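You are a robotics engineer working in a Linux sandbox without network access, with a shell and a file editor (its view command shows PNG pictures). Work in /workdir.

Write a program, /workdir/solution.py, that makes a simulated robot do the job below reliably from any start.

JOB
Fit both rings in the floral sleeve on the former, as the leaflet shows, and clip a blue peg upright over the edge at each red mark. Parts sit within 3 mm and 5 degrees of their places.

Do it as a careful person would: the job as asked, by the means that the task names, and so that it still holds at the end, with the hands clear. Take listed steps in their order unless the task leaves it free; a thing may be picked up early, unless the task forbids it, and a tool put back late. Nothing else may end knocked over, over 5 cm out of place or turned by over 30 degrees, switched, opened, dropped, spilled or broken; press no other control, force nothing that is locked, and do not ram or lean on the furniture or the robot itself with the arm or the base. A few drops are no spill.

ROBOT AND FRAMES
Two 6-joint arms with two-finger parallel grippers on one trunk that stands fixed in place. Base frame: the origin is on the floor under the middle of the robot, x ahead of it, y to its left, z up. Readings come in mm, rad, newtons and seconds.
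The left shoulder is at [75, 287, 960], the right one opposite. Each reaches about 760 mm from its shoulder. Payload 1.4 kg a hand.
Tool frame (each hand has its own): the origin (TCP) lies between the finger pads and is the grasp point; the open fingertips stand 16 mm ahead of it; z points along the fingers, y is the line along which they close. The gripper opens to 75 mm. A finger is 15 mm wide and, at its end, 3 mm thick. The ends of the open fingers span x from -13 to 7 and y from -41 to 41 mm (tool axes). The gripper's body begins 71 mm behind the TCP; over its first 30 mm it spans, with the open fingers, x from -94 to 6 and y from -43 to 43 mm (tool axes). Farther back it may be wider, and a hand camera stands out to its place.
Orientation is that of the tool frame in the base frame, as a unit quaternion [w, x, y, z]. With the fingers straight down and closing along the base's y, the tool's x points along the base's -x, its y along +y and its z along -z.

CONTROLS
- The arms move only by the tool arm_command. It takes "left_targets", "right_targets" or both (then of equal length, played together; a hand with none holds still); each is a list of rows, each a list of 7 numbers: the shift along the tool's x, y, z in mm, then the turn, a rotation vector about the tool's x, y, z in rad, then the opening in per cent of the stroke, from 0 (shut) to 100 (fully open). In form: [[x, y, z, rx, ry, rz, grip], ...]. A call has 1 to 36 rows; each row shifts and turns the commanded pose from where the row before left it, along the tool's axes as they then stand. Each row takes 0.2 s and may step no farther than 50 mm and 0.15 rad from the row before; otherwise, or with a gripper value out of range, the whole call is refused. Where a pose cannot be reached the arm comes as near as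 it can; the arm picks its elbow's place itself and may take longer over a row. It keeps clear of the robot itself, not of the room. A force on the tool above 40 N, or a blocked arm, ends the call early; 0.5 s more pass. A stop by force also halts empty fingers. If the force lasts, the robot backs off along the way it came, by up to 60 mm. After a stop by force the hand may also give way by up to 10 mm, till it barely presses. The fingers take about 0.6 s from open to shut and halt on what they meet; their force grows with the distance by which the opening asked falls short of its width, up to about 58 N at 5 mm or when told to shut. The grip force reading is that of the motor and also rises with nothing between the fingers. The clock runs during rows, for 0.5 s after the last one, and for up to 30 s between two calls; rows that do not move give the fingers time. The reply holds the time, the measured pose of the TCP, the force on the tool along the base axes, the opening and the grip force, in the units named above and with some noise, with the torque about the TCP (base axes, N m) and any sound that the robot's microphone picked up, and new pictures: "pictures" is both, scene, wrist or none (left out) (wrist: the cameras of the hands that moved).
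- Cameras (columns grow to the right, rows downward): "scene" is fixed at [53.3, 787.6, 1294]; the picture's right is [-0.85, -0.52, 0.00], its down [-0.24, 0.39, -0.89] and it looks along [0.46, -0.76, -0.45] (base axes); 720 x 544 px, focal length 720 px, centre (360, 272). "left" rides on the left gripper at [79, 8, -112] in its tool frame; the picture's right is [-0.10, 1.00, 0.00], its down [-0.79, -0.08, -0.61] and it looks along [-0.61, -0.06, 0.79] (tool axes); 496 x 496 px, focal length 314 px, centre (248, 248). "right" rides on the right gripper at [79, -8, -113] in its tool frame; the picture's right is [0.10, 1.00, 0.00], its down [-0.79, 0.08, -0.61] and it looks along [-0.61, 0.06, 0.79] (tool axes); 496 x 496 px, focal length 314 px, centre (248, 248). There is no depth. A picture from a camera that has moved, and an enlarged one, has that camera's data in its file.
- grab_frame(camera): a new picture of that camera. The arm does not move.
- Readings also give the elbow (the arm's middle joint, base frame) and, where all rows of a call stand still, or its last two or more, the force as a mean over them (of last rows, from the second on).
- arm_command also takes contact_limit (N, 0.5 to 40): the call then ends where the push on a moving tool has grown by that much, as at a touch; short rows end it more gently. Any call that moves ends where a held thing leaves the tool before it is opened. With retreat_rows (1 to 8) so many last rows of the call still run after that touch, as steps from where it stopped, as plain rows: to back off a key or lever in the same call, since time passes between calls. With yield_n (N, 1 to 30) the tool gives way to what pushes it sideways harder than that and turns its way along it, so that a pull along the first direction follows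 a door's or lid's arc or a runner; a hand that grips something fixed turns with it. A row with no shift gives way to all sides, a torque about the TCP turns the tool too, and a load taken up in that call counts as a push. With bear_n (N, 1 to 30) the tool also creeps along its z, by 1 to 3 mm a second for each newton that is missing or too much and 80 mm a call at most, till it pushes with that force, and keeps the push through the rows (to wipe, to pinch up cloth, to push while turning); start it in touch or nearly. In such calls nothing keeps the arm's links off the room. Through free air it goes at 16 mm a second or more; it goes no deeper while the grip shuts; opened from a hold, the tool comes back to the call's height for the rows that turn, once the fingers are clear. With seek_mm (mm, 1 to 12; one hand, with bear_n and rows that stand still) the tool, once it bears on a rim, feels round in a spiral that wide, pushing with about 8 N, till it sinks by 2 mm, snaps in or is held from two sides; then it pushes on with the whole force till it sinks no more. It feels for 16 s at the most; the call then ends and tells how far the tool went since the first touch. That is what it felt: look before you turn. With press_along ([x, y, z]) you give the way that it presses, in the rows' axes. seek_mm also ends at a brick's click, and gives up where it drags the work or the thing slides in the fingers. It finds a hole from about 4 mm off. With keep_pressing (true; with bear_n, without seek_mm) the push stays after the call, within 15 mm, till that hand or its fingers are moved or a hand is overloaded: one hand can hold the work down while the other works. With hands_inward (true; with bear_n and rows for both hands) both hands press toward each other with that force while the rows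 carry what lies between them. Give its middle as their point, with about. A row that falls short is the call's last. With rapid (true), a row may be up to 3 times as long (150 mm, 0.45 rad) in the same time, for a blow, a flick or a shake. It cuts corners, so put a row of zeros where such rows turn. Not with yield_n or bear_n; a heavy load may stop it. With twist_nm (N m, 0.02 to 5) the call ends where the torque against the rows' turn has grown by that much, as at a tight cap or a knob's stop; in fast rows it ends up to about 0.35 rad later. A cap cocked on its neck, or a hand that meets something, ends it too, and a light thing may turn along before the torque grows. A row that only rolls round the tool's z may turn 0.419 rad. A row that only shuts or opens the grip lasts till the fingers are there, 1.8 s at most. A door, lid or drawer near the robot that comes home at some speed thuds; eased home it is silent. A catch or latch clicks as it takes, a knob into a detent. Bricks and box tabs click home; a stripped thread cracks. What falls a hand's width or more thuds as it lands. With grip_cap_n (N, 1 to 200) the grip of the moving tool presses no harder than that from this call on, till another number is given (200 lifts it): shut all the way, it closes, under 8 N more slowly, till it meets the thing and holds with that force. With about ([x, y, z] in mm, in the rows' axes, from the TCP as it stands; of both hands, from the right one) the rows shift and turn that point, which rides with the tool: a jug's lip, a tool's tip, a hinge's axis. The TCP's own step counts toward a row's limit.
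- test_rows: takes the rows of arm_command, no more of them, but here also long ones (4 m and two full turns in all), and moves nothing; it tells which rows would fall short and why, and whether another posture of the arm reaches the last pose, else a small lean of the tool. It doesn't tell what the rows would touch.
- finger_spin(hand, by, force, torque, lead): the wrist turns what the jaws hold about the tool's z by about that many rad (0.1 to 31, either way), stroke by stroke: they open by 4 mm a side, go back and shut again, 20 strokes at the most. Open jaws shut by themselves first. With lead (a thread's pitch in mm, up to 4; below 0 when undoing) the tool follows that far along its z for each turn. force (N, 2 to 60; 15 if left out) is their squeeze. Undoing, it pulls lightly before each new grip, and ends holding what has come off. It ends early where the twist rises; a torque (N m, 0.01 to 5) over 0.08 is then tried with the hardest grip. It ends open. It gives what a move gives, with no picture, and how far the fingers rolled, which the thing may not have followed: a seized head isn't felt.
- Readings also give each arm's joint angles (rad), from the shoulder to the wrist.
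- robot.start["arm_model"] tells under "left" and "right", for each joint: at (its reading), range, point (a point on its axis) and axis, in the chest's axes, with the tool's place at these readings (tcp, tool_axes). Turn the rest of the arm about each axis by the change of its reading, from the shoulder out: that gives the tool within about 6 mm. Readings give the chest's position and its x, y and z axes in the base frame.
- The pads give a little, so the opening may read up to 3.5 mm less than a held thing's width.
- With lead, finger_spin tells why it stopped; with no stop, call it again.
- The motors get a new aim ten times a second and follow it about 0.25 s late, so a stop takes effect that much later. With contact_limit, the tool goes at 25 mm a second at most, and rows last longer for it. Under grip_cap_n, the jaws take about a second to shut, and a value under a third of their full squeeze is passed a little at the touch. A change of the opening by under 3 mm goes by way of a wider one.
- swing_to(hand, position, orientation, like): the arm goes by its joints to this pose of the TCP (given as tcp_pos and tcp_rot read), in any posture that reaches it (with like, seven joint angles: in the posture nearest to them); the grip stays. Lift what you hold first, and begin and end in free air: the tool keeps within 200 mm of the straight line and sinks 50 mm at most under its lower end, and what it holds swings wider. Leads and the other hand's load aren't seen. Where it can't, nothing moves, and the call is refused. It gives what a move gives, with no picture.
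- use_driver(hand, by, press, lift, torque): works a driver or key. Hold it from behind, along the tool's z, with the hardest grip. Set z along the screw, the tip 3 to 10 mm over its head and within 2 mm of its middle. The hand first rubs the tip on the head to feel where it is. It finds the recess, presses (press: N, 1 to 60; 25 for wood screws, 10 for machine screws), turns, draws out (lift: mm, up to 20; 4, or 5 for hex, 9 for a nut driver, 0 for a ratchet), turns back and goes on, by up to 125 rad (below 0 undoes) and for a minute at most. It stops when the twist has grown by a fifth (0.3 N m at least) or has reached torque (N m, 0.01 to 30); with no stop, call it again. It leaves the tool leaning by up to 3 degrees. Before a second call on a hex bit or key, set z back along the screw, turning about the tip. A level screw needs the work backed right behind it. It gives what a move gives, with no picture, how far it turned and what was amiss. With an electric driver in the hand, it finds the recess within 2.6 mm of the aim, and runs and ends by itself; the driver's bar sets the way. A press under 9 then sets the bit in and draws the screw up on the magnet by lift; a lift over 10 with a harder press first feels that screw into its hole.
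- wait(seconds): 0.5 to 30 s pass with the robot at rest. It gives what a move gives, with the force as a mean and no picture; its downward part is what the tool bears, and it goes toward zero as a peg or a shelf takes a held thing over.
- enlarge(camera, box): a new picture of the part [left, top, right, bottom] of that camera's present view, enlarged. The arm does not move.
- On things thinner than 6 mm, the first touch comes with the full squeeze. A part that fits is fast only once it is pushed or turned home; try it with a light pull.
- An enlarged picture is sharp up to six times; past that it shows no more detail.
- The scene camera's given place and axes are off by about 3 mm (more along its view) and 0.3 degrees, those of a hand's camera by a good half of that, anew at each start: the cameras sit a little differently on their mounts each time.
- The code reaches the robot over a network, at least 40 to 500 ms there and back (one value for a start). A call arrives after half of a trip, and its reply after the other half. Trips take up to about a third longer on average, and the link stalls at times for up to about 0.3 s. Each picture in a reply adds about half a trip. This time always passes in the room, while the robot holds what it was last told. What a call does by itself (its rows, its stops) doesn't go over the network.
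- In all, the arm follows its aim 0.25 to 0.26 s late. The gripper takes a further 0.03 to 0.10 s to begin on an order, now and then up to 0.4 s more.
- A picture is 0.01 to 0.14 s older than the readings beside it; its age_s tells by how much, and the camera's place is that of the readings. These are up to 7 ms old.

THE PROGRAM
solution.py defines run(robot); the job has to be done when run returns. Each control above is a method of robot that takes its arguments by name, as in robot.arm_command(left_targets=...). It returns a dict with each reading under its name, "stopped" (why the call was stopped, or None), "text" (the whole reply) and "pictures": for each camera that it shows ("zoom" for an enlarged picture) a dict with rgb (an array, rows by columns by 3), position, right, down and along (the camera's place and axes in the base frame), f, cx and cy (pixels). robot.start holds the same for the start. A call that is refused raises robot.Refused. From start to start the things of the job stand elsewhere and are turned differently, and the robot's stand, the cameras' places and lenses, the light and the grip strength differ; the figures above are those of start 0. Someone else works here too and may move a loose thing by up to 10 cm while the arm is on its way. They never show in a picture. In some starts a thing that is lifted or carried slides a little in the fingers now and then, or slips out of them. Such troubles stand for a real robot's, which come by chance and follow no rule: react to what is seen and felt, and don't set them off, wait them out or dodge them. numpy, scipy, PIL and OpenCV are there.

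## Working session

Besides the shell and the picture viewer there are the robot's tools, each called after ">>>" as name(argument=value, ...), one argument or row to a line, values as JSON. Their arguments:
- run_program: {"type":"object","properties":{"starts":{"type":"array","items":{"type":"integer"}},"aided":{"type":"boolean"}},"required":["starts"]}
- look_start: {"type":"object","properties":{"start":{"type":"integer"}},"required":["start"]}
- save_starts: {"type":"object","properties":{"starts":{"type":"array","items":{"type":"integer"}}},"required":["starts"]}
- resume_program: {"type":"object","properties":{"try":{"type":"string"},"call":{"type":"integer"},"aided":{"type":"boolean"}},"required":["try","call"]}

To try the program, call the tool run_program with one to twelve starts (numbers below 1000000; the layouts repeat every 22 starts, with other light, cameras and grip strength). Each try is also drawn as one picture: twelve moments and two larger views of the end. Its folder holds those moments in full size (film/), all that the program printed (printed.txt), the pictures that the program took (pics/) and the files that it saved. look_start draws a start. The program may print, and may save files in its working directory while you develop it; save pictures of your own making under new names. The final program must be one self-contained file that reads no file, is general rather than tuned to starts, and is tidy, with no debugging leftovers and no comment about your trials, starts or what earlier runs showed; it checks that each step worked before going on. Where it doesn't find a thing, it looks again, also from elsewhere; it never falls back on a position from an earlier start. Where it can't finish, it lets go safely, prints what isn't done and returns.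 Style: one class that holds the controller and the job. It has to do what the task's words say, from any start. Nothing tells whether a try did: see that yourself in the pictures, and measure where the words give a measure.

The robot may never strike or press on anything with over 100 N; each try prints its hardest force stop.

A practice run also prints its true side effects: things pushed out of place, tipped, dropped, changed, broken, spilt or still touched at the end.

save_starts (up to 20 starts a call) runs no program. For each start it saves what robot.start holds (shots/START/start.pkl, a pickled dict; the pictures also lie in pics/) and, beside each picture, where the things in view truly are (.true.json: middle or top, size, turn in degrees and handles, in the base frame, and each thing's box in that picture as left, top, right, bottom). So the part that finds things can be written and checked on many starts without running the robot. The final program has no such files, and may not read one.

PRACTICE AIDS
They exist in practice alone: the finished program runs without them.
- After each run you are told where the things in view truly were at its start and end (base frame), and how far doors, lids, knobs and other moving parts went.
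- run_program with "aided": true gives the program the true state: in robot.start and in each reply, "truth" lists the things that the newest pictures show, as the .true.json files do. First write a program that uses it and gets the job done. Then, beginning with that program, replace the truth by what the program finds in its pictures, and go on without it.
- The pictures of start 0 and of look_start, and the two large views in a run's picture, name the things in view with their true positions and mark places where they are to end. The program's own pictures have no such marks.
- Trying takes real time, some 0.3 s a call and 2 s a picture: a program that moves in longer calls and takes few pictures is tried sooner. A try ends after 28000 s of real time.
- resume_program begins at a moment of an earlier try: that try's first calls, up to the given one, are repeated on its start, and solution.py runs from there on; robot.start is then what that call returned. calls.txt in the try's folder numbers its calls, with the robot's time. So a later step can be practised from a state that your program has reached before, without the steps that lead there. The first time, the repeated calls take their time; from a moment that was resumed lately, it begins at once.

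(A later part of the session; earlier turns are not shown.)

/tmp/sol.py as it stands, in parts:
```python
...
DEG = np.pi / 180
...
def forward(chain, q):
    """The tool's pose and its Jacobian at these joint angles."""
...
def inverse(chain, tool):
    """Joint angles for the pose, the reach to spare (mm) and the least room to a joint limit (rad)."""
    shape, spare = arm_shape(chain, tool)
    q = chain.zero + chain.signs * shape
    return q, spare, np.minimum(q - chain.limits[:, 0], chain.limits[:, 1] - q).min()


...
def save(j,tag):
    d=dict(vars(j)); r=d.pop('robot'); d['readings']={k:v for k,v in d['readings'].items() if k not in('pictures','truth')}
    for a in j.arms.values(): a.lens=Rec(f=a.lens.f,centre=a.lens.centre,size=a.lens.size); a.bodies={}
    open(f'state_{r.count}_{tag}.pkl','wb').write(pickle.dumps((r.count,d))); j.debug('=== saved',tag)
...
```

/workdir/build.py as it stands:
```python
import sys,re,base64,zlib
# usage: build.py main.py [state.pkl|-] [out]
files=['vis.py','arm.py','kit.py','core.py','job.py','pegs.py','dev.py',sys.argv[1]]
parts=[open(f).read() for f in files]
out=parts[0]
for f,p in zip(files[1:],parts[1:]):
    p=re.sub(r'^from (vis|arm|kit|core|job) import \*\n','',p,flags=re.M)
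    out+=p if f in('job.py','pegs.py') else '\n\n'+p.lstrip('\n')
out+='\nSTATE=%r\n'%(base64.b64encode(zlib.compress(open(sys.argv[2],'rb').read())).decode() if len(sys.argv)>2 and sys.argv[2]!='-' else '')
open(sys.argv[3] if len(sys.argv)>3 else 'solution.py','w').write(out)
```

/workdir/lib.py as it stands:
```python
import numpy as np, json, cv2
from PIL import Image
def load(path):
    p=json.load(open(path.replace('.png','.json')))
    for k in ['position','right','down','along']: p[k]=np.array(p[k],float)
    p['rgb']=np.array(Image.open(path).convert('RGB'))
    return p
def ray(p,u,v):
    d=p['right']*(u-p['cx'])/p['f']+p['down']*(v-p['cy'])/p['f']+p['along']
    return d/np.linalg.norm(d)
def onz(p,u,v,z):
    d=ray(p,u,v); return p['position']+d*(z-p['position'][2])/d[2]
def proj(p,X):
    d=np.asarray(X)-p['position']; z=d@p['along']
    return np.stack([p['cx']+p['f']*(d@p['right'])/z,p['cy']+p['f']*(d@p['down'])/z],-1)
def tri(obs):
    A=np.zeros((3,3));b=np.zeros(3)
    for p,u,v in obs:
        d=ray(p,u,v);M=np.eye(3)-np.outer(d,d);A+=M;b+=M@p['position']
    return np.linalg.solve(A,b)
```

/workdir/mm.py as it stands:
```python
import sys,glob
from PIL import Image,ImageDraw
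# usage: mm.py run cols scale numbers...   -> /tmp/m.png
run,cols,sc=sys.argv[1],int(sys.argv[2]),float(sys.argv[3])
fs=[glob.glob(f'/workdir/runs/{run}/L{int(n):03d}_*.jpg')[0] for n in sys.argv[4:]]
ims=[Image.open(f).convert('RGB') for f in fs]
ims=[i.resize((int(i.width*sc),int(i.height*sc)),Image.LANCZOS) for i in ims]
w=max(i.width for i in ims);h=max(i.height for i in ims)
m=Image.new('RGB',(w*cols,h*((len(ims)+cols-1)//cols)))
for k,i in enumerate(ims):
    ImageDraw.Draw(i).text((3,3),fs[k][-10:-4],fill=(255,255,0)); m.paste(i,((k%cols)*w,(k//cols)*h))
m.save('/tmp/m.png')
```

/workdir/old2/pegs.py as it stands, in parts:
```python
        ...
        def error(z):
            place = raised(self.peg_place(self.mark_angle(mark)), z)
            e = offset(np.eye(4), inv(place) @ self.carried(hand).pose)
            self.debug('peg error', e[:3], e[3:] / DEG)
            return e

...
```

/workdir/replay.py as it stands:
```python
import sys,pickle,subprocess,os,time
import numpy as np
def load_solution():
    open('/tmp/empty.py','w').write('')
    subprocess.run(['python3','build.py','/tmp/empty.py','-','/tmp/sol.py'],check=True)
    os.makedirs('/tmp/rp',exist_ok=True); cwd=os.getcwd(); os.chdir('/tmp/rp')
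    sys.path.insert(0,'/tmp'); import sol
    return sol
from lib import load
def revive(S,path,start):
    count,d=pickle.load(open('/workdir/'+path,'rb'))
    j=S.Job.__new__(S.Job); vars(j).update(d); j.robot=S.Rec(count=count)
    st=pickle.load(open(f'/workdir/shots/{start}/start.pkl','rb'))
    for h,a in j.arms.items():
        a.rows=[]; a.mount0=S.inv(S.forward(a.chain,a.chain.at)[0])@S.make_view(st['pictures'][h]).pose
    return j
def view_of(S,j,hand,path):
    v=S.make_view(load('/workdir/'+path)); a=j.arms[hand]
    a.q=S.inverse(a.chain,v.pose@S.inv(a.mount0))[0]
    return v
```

View /tmp/m.png

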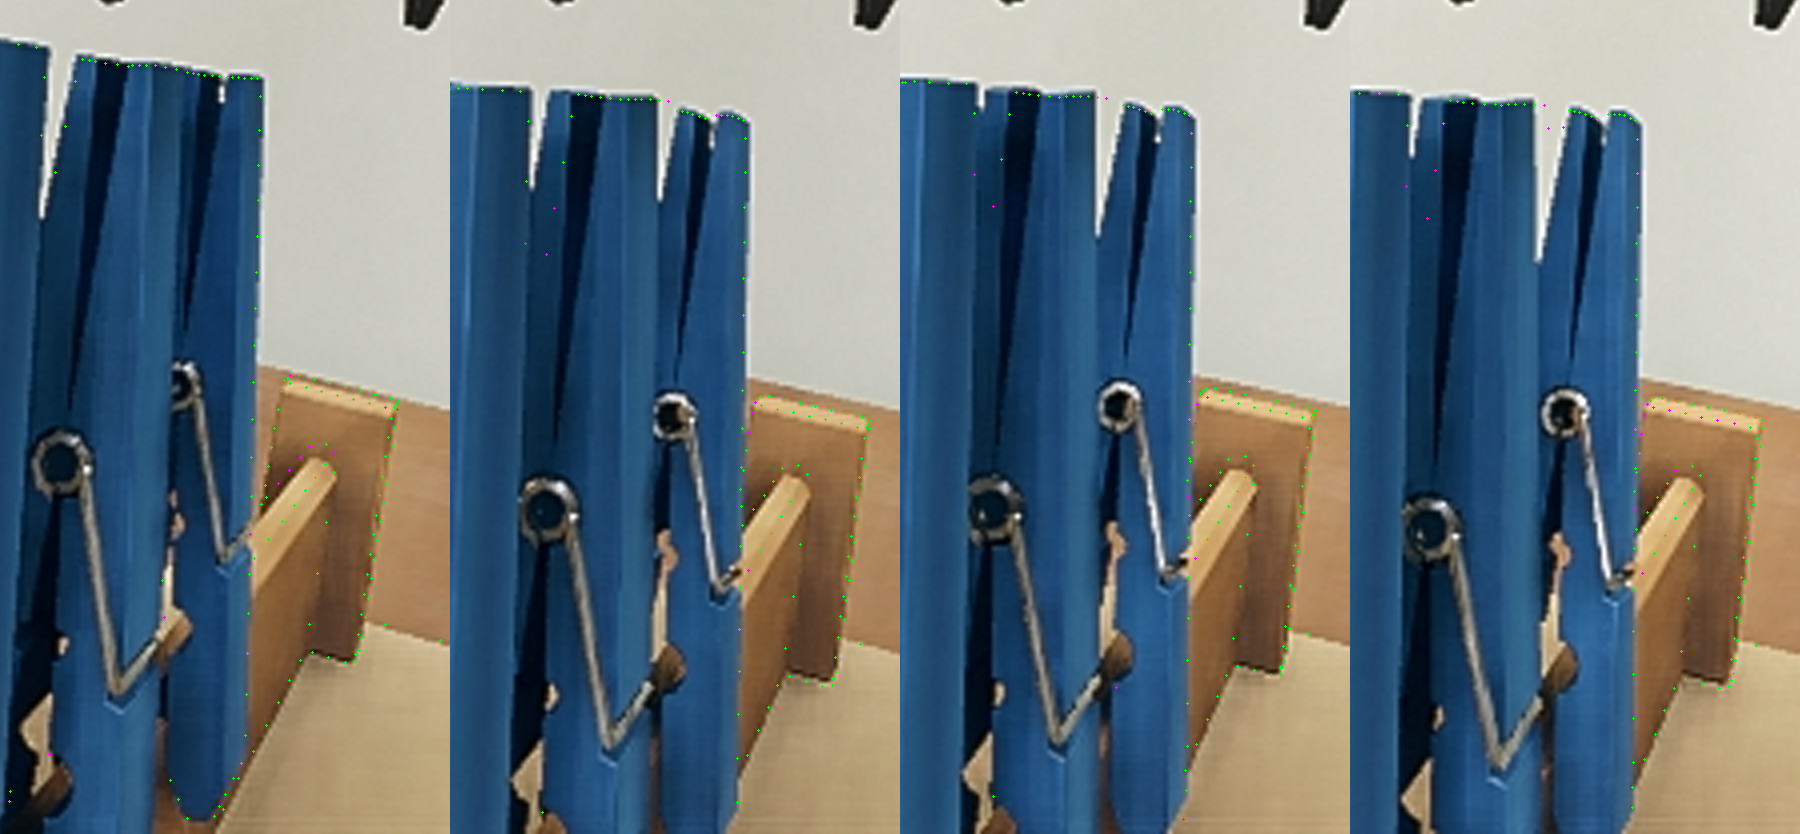

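```bash
cd /workdir && awk '/before_clip_peg/{n++} n>=1' runs/024_start3/log.txt | head -100 | cut -c1-170
```

```text
[167 t203] === saved before_clip_peg
[167 t203] ##### clip_peg right 4
[167 t203] fetch right 8 36.0 -85.0
[169 t214]   L67r sc0.78 [-1.3  1.7 -0.5][-0.1 -0.1  0.1] board:49/0.96 8:47/0.98
[173 t218]    settled 3 [ 0.6 -0.3 -0.5] [-0.1 -0.   0. ]
[174 t219] grip 5.8 50.0
[177 t226]   L68r sc0.75 [ 0.4 -0.6 -0.6][ 0.2 -0.   0.2] board:28/1.00 former:196/0.88 sleeve:122/0.93 spoked:239/0.98
[177 t226]   L68r sc0.68 [ 0.6 -0.1 -0.8][-0.4 -1.1  1.5] load:79/0.85
[178 t226]   L69l sc0.67 [ 0.   0.4 -0.4][-0.  0.  0.] board:99/0.97 former:246/0.81 sleeve:246/0.87 spoked:325/0.84
[178 t226]   L69l sc0.66 [-0.7 -0.7  0.8][-0.2  0.7  0.5] load:55/0.93
[181 t231]    settled 2 [-0.5  0.4  0.2] [ 0.4  0.1 -0.1]
[182 t231]   L70r sc0.73 [ 0.5 -0.2  0.1][-0.  -0.1  0. ] board:28/1.00 former:240/0.87 sleeve:132/0.87 spoked:245/0.96
[182 t231]   L70r sc0.62 [0.1 0.1 0.2][ 0.4  0.1 -0.1] load:73/0.78
[183 t231]   L71l sc0.67 [ 0.1  0.3 -0.3][-0.  0.  0.] board:99/0.96 former:246/0.83 sleeve:243/0.88 spoked:325/0.83
[183 t231]   L71l sc0.72 [-0.  -0.1 -0. ][-0.1  0.3  0.1] load:53/0.94
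[183 t231] peg error 22 [ 0.36 -0.79  0.12] [-0.25 -0.36  0.03]
[185 t234]   L72r sc0.72 [-0.2 -0.  -0.5][-0.1  0.  -0. ] board:30/0.97 former:283/0.88 sleeve:133/0.83 spoked:237/0.94
[185 t234]   L72r sc0.64 [0.2 0.2 0.4][0.3 0.  0. ] load:77/0.81
[186 t234]   L73l sc0.67 [ 0.1  0.1 -0.2][-0. -0. -0.] board:101/0.96 former:236/0.83 sleeve:219/0.87 spoked:285/0.82
[186 t234]   L73l sc0.64 [-0.4 -0.3  0.1][-0.  -0.   0.2] load:47/0.89
[186 t234] peg error 0 [ 0.68 -1.62  1.61] [-0.43 -0.65  0.28]
[190 t240]    settled 4 [ 0.1  0.5 -1. ] [ 0.3  0.1 -0.3]
[191 t240]   L74l sc0.67 [0.1 0.1 0.1][-0.  0.  0.] board:90/0.98 former:232/0.84 sleeve:218/0.87 spoked:268/0.82
[191 t240] SLID
[191 t240]   L74l sc0.71 [ 1.5 -2.3 -5. ][-4.3 -2.4 -1.3] load:49/0.92
[191 t240] peg error 0 [-3.03 -1.71 -4.14] [-1.93  4.5  -1.02]
[194 t243]    settled 3 [ 1.1  0.1 -0. ] [-0.1 -0.3  0.1]
[195 t243]   L75r sc0.70 [ 0.7 -1.2  0. ][-0.1 -0.1 -0.2] board:31/1.00 former:303/0.88 sleeve:136/0.82 spoked:247/0.92
[195 t243]   L75r sc0.65 [-1.   2.2  5.3][4.7 2.7 1.3] load:77/0.82
[196 t243]   L76l sc0.67 [ 0.1  0.2 -0.1][ 0. -0.  0.] board:102/0.96 former:246/0.81 sleeve:226/0.88 spoked:315/0.83
[196 t243] SLID
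[196 t243]   L76l sc0.72 [ 1.3 -3.3 -5. ][-5.4 -2.9 -1.8] load:51/0.92
[196 t243] peg error 0 [-4.02 -1.07  0.38] [-0.03  1.12 -0.96]
[200 t249]    settled 4 [ 2.4  0.6 -0.1] [-0.2 -0.6  0.3]
[201 t249]   L77l sc0.67 [0.2 0.1 0. ][ 0. -0.  0.] board:101/0.97 former:246/0.83 sleeve:226/0.85 spoked:312/0.83
[201 t249]   L77l sc0.73 [ 0.9 -1.7 -1.1][-1.9 -1.  -0.4] load:50/0.92
[201 t249] peg error 0 [-4.44 -1.22 -1.21] [-0.42  2.65 -0.73]
[205 t253]    settled 4 [ 1.8 -0.   1.5] [-0.5 -0.4  0.1]
[206 t253]   L78r sc0.58 [ 1.4 -2.5 -0.8][ 0.   0.1 -0.3] board:36/0.97 former:298/0.92 sleeve:139/0.85 spoked:248/0.53
[206 t253] SLID
[206 t253]   L78r sc0.73 [0.1 4.9 4. ][6.7 2.8 1.3] load:76/0.93
[207 t253]   L79l sc0.52 [ 0.3 -0.8 -0.2][0. 0. 0.] board:103/0.90 former:252/0.79 sleeve:227/0.77 spoked:323/0.49
[207 t253] SLID
[207 t253]   L79l sc0.71 [-0.3 -5.1 -3.4][-6.  -2.3 -1.3] load:53/0.91
[207 t253] peg error 0 [-4.19 -0.35 -1.38] [ 1.05 -0.4  -0.31]
[211 t258]    settled 4 [ 1.8 -0.2  0.4] [-0.5 -0.6  0.2]
[212 t258]   L80l sc0.51 [ 0.3 -0.2 -0.2][-0.  0.  0.] board:100/0.93 former:251/0.79 sleeve:226/0.79 spoked:310/0.44
[212 t258]   L80l sc0.74 [ 0.8 -1.3 -1.4][-1.  -0.5 -0.4] load:50/0.92
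[212 t258] peg error 0 [-3.31 -0.39 -1.86] [ 0.26  1.68 -0.62]
[216 t262]    settled 4 [2.6 0.5 0.1] [-0.6 -0.7  0.3]
[217 t262]   L81r sc0.66 [ 1.2 -1.6 -0.6][-0.1  0.1 -0.1] board:35/0.89 former:284/0.92 sleeve:132/0.79 spoked:242/0.93
[217 t262] SLID
[217 t262]   L81r sc0.73 [-0.3  6.   4.8][6.2 2.9 2.1] load:77/0.91
[218 t262]   L82l sc0.65 [ 0.2 -0.6 -0.1][ 0. -0. -0.] board:103/0.91 former:251/0.80 sleeve:229/0.77 spoked:329/0.91
[218 t262] SLID
[218 t262]   L82l sc0.69 [-0.8 -4.9 -3.2][-5.9 -2.6 -1.7] load:57/0.84
[218 t262] peg error 0 [-5.15 -1.23  1.39] [ 0.86  0.41 -0.65]
[222 t268]    settled 4 [-3.3 -0.5  0.4] [-0.9  0.4 -0.3]
[223 t268]   L83l sc0.37 [-0.2 -0.1  0.3][ 0. -0. -0.] board:105/0.84 former:254/0.77 sleeve:224/0.42 spoked:314/0.19
[223 t268] peg error 0 [ 3.31  0.49 -0.45] [ 0.86 -0.36  0.31]
[227 t272]    settled 4 [-2.7 -0.8  2.7] [-0.9 -0.  -0.2]
[227 t272] TROUBLE a peg does not line up
[231 t276]   L84r sc0.41 [-0.7  1.6 -0.3][ 0.1 -0.   0.2] board:34/0.97 former:196/0.82 sleeve:118/0.53 spoked:225/0.25
[231 t276] SLID
[231 t276]   L84r sc0.67 [0.  5.  3.4][6.5 2.7 1.7] load:75/0.81
[232 t276]   L85l sc0.35 [-0.2 -0.1  0.3][ 0. -0. -0.] board:102/0.81 former:245/0.75 sleeve:244/0.42 spoked:339/0.18
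[236 t281]    settled 3 [-0.2  0.2  0.9] [-0.   0.1 -0.1]
[237 t281]   L86r sc0.42 [-0.1  0.7 -0.6][ 0.   0.1 -0. ] board:29/0.93 former:253/0.83 sleeve:136/0.57 spoked:251/0.22
[237 t281]   L86r sc0.69 [-0.1  0.   0.1][ 0.1 -0.   0. ] load:73/0.85
[238 t281]   L87l sc0.36 [-0.2  0.2  0.4][-0. -0. -0.] board:104/0.86 former:255/0.77 sleeve:242/0.41 spoked:328/0.18
[238 t281] peg error 22 [ 0.33 -0.08 -0.8 ] [-0.04 -0.25  0.11]
[240 t284]   L88r sc0.43 [ 0.5 -0.1 -1.5][ 0.   0.2 -0. ] board:31/0.87 former:283/0.87 sleeve:132/0.65 spoked:253/0.19
[240 t284]   L88r sc0.64 [ 0.4  0.1 -0.1][ 0.   0.2 -0.2] load:74/0.78
[241 t284]   L89l sc0.37 [-0.2  0.1  0.4][ 0. -0. -0.] board:93/0.85 former:245/0.78 sleeve:219/0.40 spoked:277/0.18
[241 t284] peg error 0 [ 0.92 -1.12  3.27] [-0.1  -0.64 -0.09]
[243 t288]    settled 2 [ 0.8  0.1 -0. ] [-0.1  0.1  0.2]
[244 t288]   L90l sc0.36 [-0.3  0.   0.4][ 0. -0. -0.] board:89/0.83 former:234/0.78 sleeve:219/0.39 spoked:270/0.16
[244 t288] peg error 0 [-0.81 -0.08  0.05] [ 0.13 -0.07 -0.17]
[247 t291]   L91l sc0.39 [-0.3 -0.1  0.3][ 0.  0. -0.] board:183/0.91 former:302/0.78 sleeve:280/0.41 spoked:321/0.22 8:54/0.17
[248 t291]   L92r sc0.38 [ 0.6 -0.4  1.1][ 0.  -0.3 -0.1] board:27/0.96 former:249/0.83 sleeve:123/0.67 spoked:253/0.19 8:87/0.05
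[248 t291] placed spoked [-0.51  3.64  3.57] 1.51 253 0.0
[248 t291] TROUBLE the spoked ring has left its seat
[252 t296]   L93r sc0.37 [-0.7  1.6 -0.6][0.1 0.1 0.3] board:28/0.96 former:203/0.82 sleeve:114/0.68 spoked:236/0.22 8:85/0.01
[253 t296]   L94r sc0.38 [-0.8  1.5 -0.6][0.1 0.1 0.3] board:28/0.96 former:202/0.82 sleeve:109/0.69 spoked:224/0.24 8:84/0.11
[253 t296] TROUBLE a peg is not in its place
[257 t301]   L95r sc0.37 [-0.6  1.7 -0.5][0.1 0.1 0.2] board:28/0.96 former:208/0.83 sleeve:126/0.63 spoked:246/0.19 8:83/0.10
[258 t301]   L96r sc0.39 [-0.8  1.8 -0.3][0.1 0.  0.3] board:28/0.96 former:209/0.83 sleeve:128/0.67 spoked:235/0.18 8:76/0.24
[258 t301] TROUBLE a peg is not in its place
[262 t309]   L97l sc0.39 [-0.2 -0.1  0.6][-0.  0. -0.] board:183/0.92 former:302/0.79 sleeve:293/0.41 spoked:352/0.21 8:58/0.17
[263 t309]   L98r sc0.37 [ 0.4 -2.1  0.5][-0.1 -0.1 -0.2] board:117/0.97 former:272/0.76 sleeve:298/0.41 spoked:363/0.21 8:61/0.21
[263 t309] placed sleeve [0.55 3.89 0.92] 0.21 298 0.0
[263 t309] placed spoked [-0.51  3.64  3.57] 1.51 363 0.0
[263 t309] peg placed 4 [-1.12 -0.09 -0.68] [ 0.13 -0.87 -0.17] 61 0.0
```

```bash
cd /workdir && awk '/before_fit_spoked/{n++} n>=1' runs/024_start0/log.txt | head -70 | cut -c1-190
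```

```text
[248 t328] === saved before_fit_spoked_ring
[248 t328] ##### fit_spoked_ring
[250 t332]   L84l sc0.71 [-0.8  0.2 -0.1][-0.1  0.   0.1] board:389/0.91 former:390/0.90 spoked:381/0.99 sleeve:322/0.98
[252 t336]   L85r sc0.76 [ 1.7 -2.   1.1][ 0.2  0.1 -0. ] board:357/0.96 former:360/0.91 spoked:377/0.99 sleeve:242/0.98
[252 t336] hold 46 4.9
[254 t341]   L86r sc0.73 [ 3.5  4.8 -3.9][ 0.4  0.9 -0.5] board:197/0.96 former:72/1.00 spoked:301/0.86 sleeve:66/0.95
[256 t343]   L87r sc0.70 [ 0.   1.1 -0. ][-0.1  0.1  0. ] board:212/0.89 former:71/0.96 spoked:362/0.83 sleeve:55/0.98
[257 t345]    settled 1 [1.1 0.8 1.7] [-0.1  0.4 -0.3]
[258 t347]    settled 0 [ 0.9  0.6 -0.1] [-0.1  0.3 -0.3]
[259 t349] grip 37.7 58.1
[262 t353]   L88r sc0.25 [-1.   0.2 -0.7][-0.4 -0.3  0.3] board:15/0.20 former:262/0.45 sleeve:143/0.24
[262 t353]   L88r sc0.64 [ 0.8  0.5 -0.1][ 1.5 -3.3 -0.2] load:308/0.83
[263 t353]   L89l sc0.65 [ 0.3  0.3 -0. ][0.  0.  0.1] board:48/1.00 former:304/0.87 sleeve:244/0.80
[263 t353] SLID
[263 t353]   L89l sc0.63 [-13.3  -7.5 -15.6][-1.8  1.7 -0. ] load:293/0.82
[263 t353] lower [  7.27   4.92 -10.14] [ 1.28  0.1  -0.07]
[268 t363]    settled 5 [4.3 1.8 0. ] [ 0.5 -1.   0. ]
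[269 t363]   L90l sc0.67 [-0.1  0.4  0.2][ 0.1  0.  -0. ] board:48/0.98 former:264/0.84 sleeve:227/0.83
[269 t363]   L90l sc0.69 [ 0.5 -1.9  7.8][ 1.  -1.5 -0.3] load:257/0.89
[269 t363] lower [ 3.63  3.65 -7.84] [ 0.56 -1.15  0.21]
[271 t367]    settled 2 [-0.5 -0.2 -0.9] [ 0.  -0.1 -0. ]
[272 t367]   L91l sc0.70 [-0.2  0.4 -0. ][ 0. -0. -0.] board:48/0.96 former:258/0.85 sleeve:217/0.92
[272 t367]   L91l sc0.65 [4.4 4.2 2.9][ 0.1 -0.2  0.3] load:259/0.86
[272 t367] lower [-4.99 -4.31 -3.8 ] [-0.58  0.98 -0.33]
[276 t373]    settled 4 [-0.5 -0.6  1.5] [-0.2  0.2  0. ]
[277 t373]   L92r sc0.67 [-2.8 -2.1 -0.3][-0.1  0.2  0.1] board:8/1.00 former:188/0.85 sleeve:164/0.90
[277 t373]   L92r sc0.46 [6.8 3.8 3.6][ 0.7 -0.4 -0.5] load:308/0.70
[278 t373]   L93l sc0.70 [-0.1  0.5 -0. ][ 0. -0. -0.] board:48/0.96 former:263/0.87 sleeve:223/0.90
[278 t373]   L93l sc0.67 [-0.4 -0.2 -0.1][-0.4  0.1  0.1] load:256/0.86
[278 t373] lower [-4.26 -2.06 -1.66] [-0.84  1.24  0.28]
[279 t378]    settled 1 [ 0.4 -0.3  0.7] [-0.3  0.2 -0.2]
[280 t378]   L94l sc0.70 [-0.1  0.4 -0. ][-0. -0. -0.] board:48/0.96 former:264/0.88 sleeve:219/0.90
[280 t378]   L94l sc0.72 [-0.1  0.2  0.3][ 0.  -0.1 -0.1] load:258/0.89
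[280 t378] lower [ 0.41 -0.47  0.39] [-0.26  0.21 -0.15]
[282 t380]   L95l sc0.71 [-0.2  0.4 -0. ][-0. -0. -0.] board:48/0.96 former:245/0.87 sleeve:216/0.92
[282 t380]   L95l sc0.72 [1.2 1.3 1.1][-0.   0.1  0.1] load:248/0.91
[285 t384]   L96l sc0.66 [-0.1  0.3 -0.1][-0. -0.  0.] board:48/0.96 former:282/0.88 sleeve:246/0.85 spoked:354/0.80
[285 t384] placed spoked [1.19 1.58 2.  ] 1.95 354 0.8
[286 t384]   L97l sc0.67 [-0.1  0.3 -0.1][-0. -0.  0.] board:48/0.96 former:282/0.87 sleeve:246/0.87 spoked:354/0.79
[286 t384] placed spoked [1.25 1.53 1.91] 1.91 354 0.79
[286 t384] TROUBLE the spoked ring is not in its place
[287 t388] STOP time_s: 387.7
left_tcp_pos: [469.4, 134.6, 1072.9]
left_tcp_rot: [0.29, 0.296, 0.908, -0.055]
left_contact_force: [-0.2, -0.7, -0.1]
left_ft_torque: [0.05, 0.03, -0.02]
left_grip_width: 12.3
left_finger_force: 0.0
left_joint angles: [0.38, 0.328, 0.0, 1.134, 1.084, 1.499, -0.229]
left_elbow: [156.1, 260.7, 1211.9]
right_tcp_pos: [620.0, 36.5, 918.5]
right_tcp_rot: [0.375, -0.232, 0.887, 0.137]
right_contact_force: [-2.9, -1.8, -0.8]
right_ft_torque: [0.01, -0.04, 0.03]
right_grip_width: 51.8
right_finger_force: 0.1
right_joint angles: [0.524, 1.134, 0.0, 0.506, 0.681, 1.51, 0.038]
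right_elbow: [284.1, -167.3, 1074.6]
right joints allow a turn about the tool's z of: [1.92, -2.094]
chest position: [0.1, 0.2, 959.9]
chest axes: [[1.0, 0.0, 0.0], [0.0, 1.0, 0.0], [0.0, 0.0, 1.0]]
stops so far: 1, the hardest at 40 N
stopped in row 2 (right hand): the force on the tool passed its limit at 40 N (the readings are from after the stop); the commanded pose is now the measured one
```

```bash
cd /workdir && python3 - <<'EOF'
from PIL import Image
import glob
ims=[]
for n in (73,74,76,77):
    im=Image.open(glob.glob(f'runs/024_start3/L{n:03d}_*')[0]); ims.append(im.crop((60,40,300,330)).resize((720,870),Image.LANCZOS))
m=Image.new('RGB',(1440,1740))
for k,i in enumerate(ims): m.paste(i,((k%2)*720,(k//2)*870))
m.save('/tmp/m.png')
EOF
python3 - <<'EOF'
from PIL import Image
import glob
im=Image.open(glob.glob(f'/workdir/runs/024_start3/L074_*')[0]); im.resize((992,992),Image.LANCZOS).save('/tmp/m2.png')
EOF
```

```text
(no output)
```

View /tmp/m2.png

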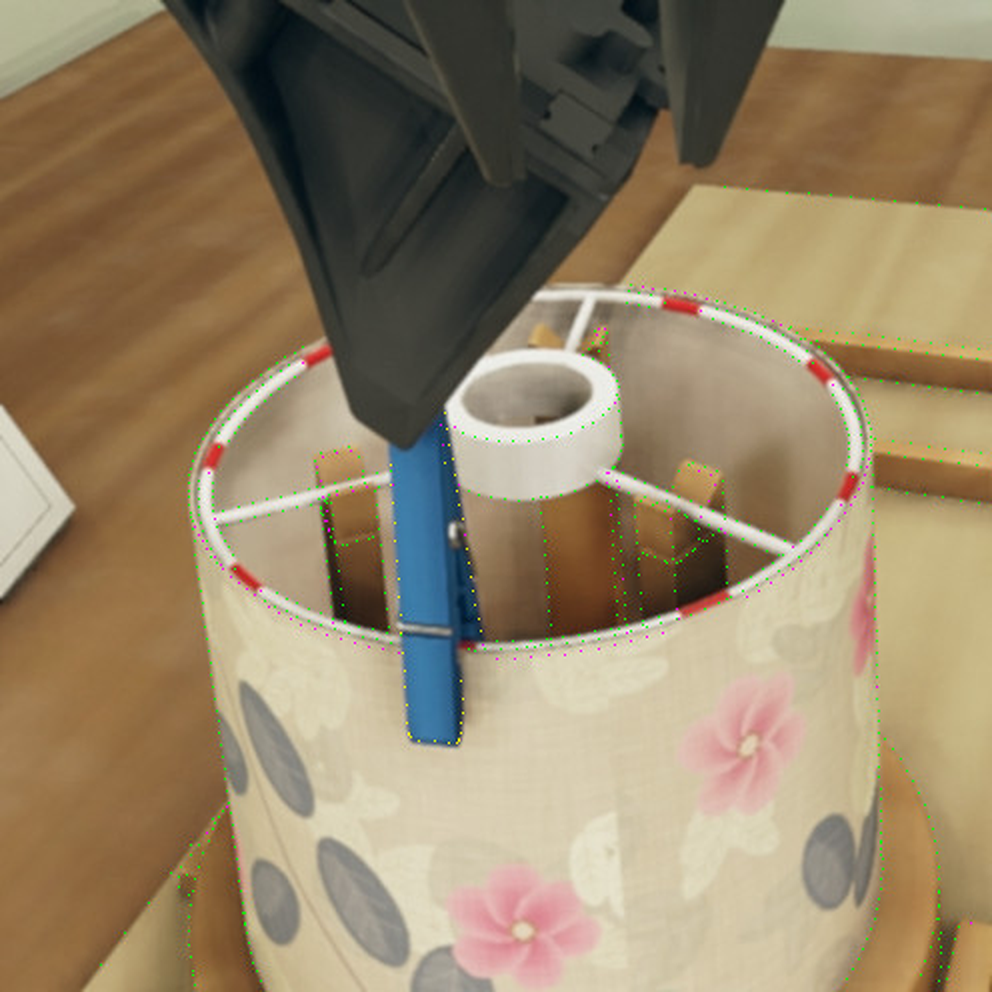

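```bash
cd /workdir && tail -8 runs/024_start0/sends.txt | cut -c1-220; cat > t5.py <<'EOF'
from replay import *
S=load_solution(); from sol import *
j=revive(S,'runs/024_start0/state_248_before_fit_spoked_ring.pkl',0)
ch=j.arms['right'].chain
for l in open('/workdir/runs/024_start0/sends.txt').readlines()[-32:]:
    v=np.array(l.split(),float)
    if v[1]: print(int(v[0]),int(v[2]),'spare aim',round(inverse(ch,forward(ch,v[4:10])[0])[1],1),'q',round(inverse(ch,forward(ch,v[10:16])[0])[1],1),v[10:16].round(2),'F',v[16:19])
print(ch.limits, ch.lengths)
a=j.arms['right']
for s in a.sightings: print(s.q.round(2), s.error[:3].round(1),(s.error[3:]/DEG).round(1))
EOF
python3 t5.py; python3 mm.py 024_start0 2 1.5 88 89 95 96
```

```text
276 1 1 373.4 0.52126 1.0666 0.59767 0.52866 1.52162 0.04776 0.52255 1.07322 0.61817 0.51492 1.52169 0.04689 0.9 0.5 -1.3 0.0 -0.02 -0.01
279 1 1 377.8 0.52229 1.06681 0.59602 0.55227 1.51034 0.03514 0.52181 1.07022 0.61838 0.53847 1.51096 0.03988 -0.8 1.8 -0.8 0.01 -0.01 -0.03
281 1 4 380.4 0.52027 1.04059 0.69781 0.45828 1.51157 0.03921 0.52142 1.04997 0.69477 0.46932 1.51126 0.03987 -3.0 -0.5 2.0 -0.12 0.1 -0.09
283 1 1 382.7 0.52027 1.04059 0.69781 0.45828 1.51157 0.03921 0.52183 1.05039 0.6925 0.46775 1.51062 0.0417 0.7 0.8 -0.1 -0.04 0.04 0.01
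284 1 3 384.1 0.52029 1.11901 0.44001 0.65392 1.51124 0.04103 0.5225 1.10722 0.44 0.64263 1.51074 0.04041 -4.2 -2.0 -0.5 0.03 -0.01 0.03
287 1 2 387.7 0.52096 1.14617 0.22848 0.79083 1.51135 0.03974 0.52322 1.1342 0.50626 0.68126 1.51016 0.03788 -2.9 -1.8 -0.8 0.01 -0.04 0.03
289 0 6 390.9 0.12738 0.29758 1.22148 1.11189 1.19118 -0.7024 0.12722 0.29479 1.21825 1.11062 1.19557 -0.70503 -1.7 0.4 -0.9 0.02 -0.01 -0.01
290 1 15 395.0 -0.00459 0.56418 0.84452 1.3161 0.84779 -1.05267 -0.00414 0.57522 0.84216 1.31744 0.85541 -1.04913 1.8 -0.2 1.4 -0.02 0.03 0.0
251 9 spare aim 89.2 q 89.6 [0.18 0.25 1.44 0.93 1.52 0.04] F [1.7 0.4 0.5]
253 11 spare aim 102.4 q 101.0 [ 0.1   0.75  1.51  0.04  1.24 -0.24] F [ 0.2 -0.4  1.2]
255 2 spare aim 113.2 q 111.6 [ 0.09  0.79  1.58 -0.08  1.24 -0.25] F [0.7 0.2 1.2]
257 1 spare aim 115.1 q 113.4 [ 0.09  0.79  1.59 -0.1   1.24 -0.26] F [0.  0.5 0.1]
258 3 spare aim 115.8 q 115.3 [ 0.09  0.84  1.6  -0.15  1.24 -0.25] F [-0.6  0.   0.9]
259 1 spare aim 115.8 q 115.4 [ 0.09  0.84  1.6  -0.16  1.24 -0.25] F [-0.5  0.2  1.5]
260 3 spare aim 112.1 q 114.3 [ 0.09  0.78  1.6  -0.07  1.24 -0.26] F [ 0.9 -0.3 -2.1]
261 11 spare aim 6.3 q 6.6 [0.53 1.06 0.56 0.58 1.53 0.03] F [-2.4 -2.   0.4]
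264 2 spare aim 4.2 q 3.7 [0.52 1.12 0.48 0.58 1.52 0.04] F [-4.2 -2.4 -2. ]
265 1 spare aim 3.5 q 4.0 [0.52 1.13 0.49 0.6  1.52 0.04] F [ 0.8  0.1 -0.4]
266 2 spare aim 2.8 q 3.2 [0.52 1.12 0.47 0.61 1.52 0.04] F [-6.6 -3.6 -1.2]
267 1 spare aim 4.0 q 4.0 [0.52 1.14 0.49 0.6  1.52 0.04] F [ 3.6  2.6 -0.7]
268 3 spare aim 2.1 q 3.9 [0.52 1.11 0.49 0.61 1.52 0.05] F [-5.4 -2.6 -1.9]
270 2 spare aim 5.3 q 4.3 [0.52 1.15 0.5  0.58 1.52 0.04] F [ 1.2  0.9 -0.4]
271 2 spare aim 6.9 q 5.9 [0.52 1.1  0.54 0.54 1.52 0.04] F [3.2 1.8 0.3]
273 1 spare aim 8.5 q 8.6 [0.52 1.07 0.61 0.53 1.52 0.05] F [-1.6  0.1 -1.1]
274 1 spare aim 9.2 q 9.4 [0.52 1.07 0.62 0.51 1.52 0.05] F [-3.4 -2.3 -1.1]
275 1 spare aim 8.3 q 9.1 [0.52 1.07 0.62 0.52 1.52 0.05] F [1.3 0.8 0. ]
276 1 spare aim 8.2 q 9.1 [0.52 1.07 0.62 0.51 1.52 0.05] F [ 0.9  0.5 -1.3]
279 1 spare aim 8.1 q 9.1 [0.52 1.07 0.62 0.54 1.51 0.04] F [-0.8  1.8 -0.8]
281 4 spare aim 13.4 q 13.2 [0.52 1.05 0.69 0.47 1.51 0.04] F [-3.  -0.5  2. ]
283 1 spare aim 13.4 q 13.1 [0.52 1.05 0.69 0.47 1.51 0.04] F [ 0.7  0.8 -0.1]
284 3 spare aim 2.5 q 2.5 [0.52 1.11 0.44 0.64 1.51 0.04] F [-4.2 -2.  -0.5]
287 2 spare aim -0.0 q 4.5 [0.52 1.13 0.51 0.68 1.51 0.04] F [-2.9 -1.8 -0.8]
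290 15 spare aim 23.3 q 23.2 [-0.    0.58  0.84  1.32  0.86 -1.05] F [ 1.8 -0.2  1.4]
[[-2.58  3.02]
 [-1.54  2.06]
 [ 0.03  3.05]
 [-1.54  1.54]
 [ 0.03  3.11]
 [-2.06  2.06]] [np.float64(263.9690512162364), np.float64(252.23744765597363), np.float64(74.08815413664041), np.float64(19.983242980057035)]
[-0.29 -0.02  1.64  1.28  1.51 -0.2 ] [-8.5 -4.1 -9.2] [-2.   5.1 -0.2]
[ 0.25  0.55  0.87  1.19  1.17 -0.63] [  1.7 -17.8 -21.2] [-4.5  3.1 -1. ]
[ 0.25  0.55  0.86  1.19  1.17 -0.63] [  1.3 -17.8 -21.4] [-4.5  3.  -1. ]
[ 0.25  0.55  0.86  1.19  1.17 -0.63] [  1.4 -17.8 -21.5] [-4.5  3.  -1. ]
[ 0.25  0.55  0.86  1.19  1.17 -0.63] [  1.2 -17.8 -21.4] [-4.5  3.  -1. ]
[ 0.25  0.55  0.86  1.19  1.17 -0.63] [  1.  -17.6 -21.4] [-4.4  3.  -1. ]
[ 0.25  0.55  0.86  1.19  1.17 -0.63] [  1.1 -17.7 -21.4] [-4.4  3.1 -0.9]
[ 0.25  0.55  0.86  1.19  1.17 -0.63] [  1.  -17.7 -21.4] [-4.4  3.1 -0.9]
[ 0.25  0.56  0.86  1.19  1.17 -0.63] [  1.  -17.7 -21.5] [-4.4  3.1 -0.9]
[ 0.25  0.56  0.86  1.2   1.17 -0.63] [  1.  -17.6 -21.5] [-4.4  3.1 -0.9]
[ 0.27  0.56  0.87  1.19  1.16 -0.61] [  1.7 -18.5 -21.9] [-4.5  3.  -1. ]
[ 0.27  0.56  0.87  1.19  1.16 -0.61] [  1.6 -18.5 -21.7] [-4.5  3.  -1. ]
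[ 0.27  0.56  0.87  1.19  1.16 -0.61] [  1.5 -18.6 -21.7] [-4.5  2.9 -0.9]
[ 0.27  0.56  0.87  1.19  1.16 -0.61] [  1.5 -18.7 -21.5] [-4.5  3.  -0.9]
[ 0.27  0.56  0.87  1.19  1.16 -0.61] [  1.5 -18.7 -21.6] [-4.5  3.  -0.9]
[ 0.27  0.56  0.87  1.19  1.16 -0.61] [  1.4 -18.5 -21.6] [-4.5  2.9 -0.9]
[ 0.27  0.56  0.87  1.19  1.16 -0.61] [  1.5 -18.4 -21.7] [-4.5  2.9 -0.9]
[ 0.27  0.56  0.87  1.19  1.16 -0.61] [  1.3 -18.3 -21.8] [-4.5  2.9 -0.9]
[ 0.27  0.56  0.87  1.19  1.16 -0.61] [  1.3 -18.3 -21.7] [-4.5  2.9 -0.9]
[ 0.27  0.56  0.88  1.18  1.17 -0.6 ] [  1.6 -18.6 -21.7] [-4.5  3.  -0.9]
[ 0.27  0.56  0.88  1.18  1.16 -0.6 ] [  1.4 -18.6 -21.5] [-4.5  2.9 -1. ]
[ 0.27  0.56  0.88  1.18  1.16 -0.6 ] [  1.4 -18.6 -21.8] [-4.5  3.  -0.9]
[ 0.27  0.56  0.88  1.18  1.16 -0.6 ] [  1.6 -18.4 -22. ] [-4.5  3.  -0.9]
[ 0.27  0.56  0.88  1.18  1.16 -0.6 ] [  1.5 -18.3 -22. ] [-4.5  3.  -0.9]
[ 0.27  0.56  0.88  1.18  1.16 -0.6 ] [  1.1 -18.2 -22.4] [-4.5  2.9 -1. ]
[ 0.27  0.56  0.87  1.18  1.16 -0.6 ] [  1.4 -18.1 -22.2] [-4.5  3.  -0.9]
[ 0.27  0.56  0.87  1.18  1.17 -0.6 ] [  1.4 -17.6 -22.2] [-4.4  3.  -0.8]
[ 0.27  0.56  0.87  1.18  1.17 -0.6 ] [  1.2 -17.8 -22.3] [-4.4  3.  -0.8]
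[ 0.27  0.56  0.87  1.18  1.17 -0.6 ] [  1.2 -17.8 -22.2] [-4.4  3.  -0.8]
[ 0.27  0.56  0.87  1.18  1.17 -0.6 ] [  1.4 -17.7 -22.3] [-4.5  2.9 -0.9]
[ 0.27  0.56  0.87  1.18  1.17 -0.6 ] [  1.3 -17.8 -22.3] [-4.4  2.9 -0.8]
[ 0.27  0.56  0.87  1.18  1.17 -0.6 ] [  1.3 -17.9 -22.4] [-4.4  2.9 -0.9]
[ 0.27  0.56  0.87  1.18  1.17 -0.6 ] [  1.4 -17.9 -22.2] [-4.4  3.  -0.9]
[ 0.27  0.56  0.87  1.18  1.17 -0.6 ] [  1.2 -17.8 -22.4] [-4.4  2.9 -0.8]
[ 0.27  0.56  0.87  1.18  1.17 -0.6 ] [  1.2 -17.7 -22.4] [-4.4  2.9 -0.8]
[ 0.27  0.56  0.87  1.18  1.17 -0.6 ] [  1.2 -17.9 -22.2] [-4.4  3.  -0.9]
[ 0.27  0.56  0.87  1.18  1.17 -0.6 ] [  1.2 -17.6 -22.3] [-4.4  3.  -0.8]
[ 0.27  0.56  0.87  1.18  1.17 -0.6 ] [  1.2 -17.7 -22.4] [-4.4  2.9 -0.8]
[ 0.27  0.56  0.87  1.18  1.17 -0.6 ] [  1.3 -17.5 -22.3] [-4.5  2.9 -0.8]
[ 0.27  0.56  0.87  1.18  1.17 -0.6 ] [  1.2 -17.5 -22.3] [-4.5  2.9 -0.8]
```

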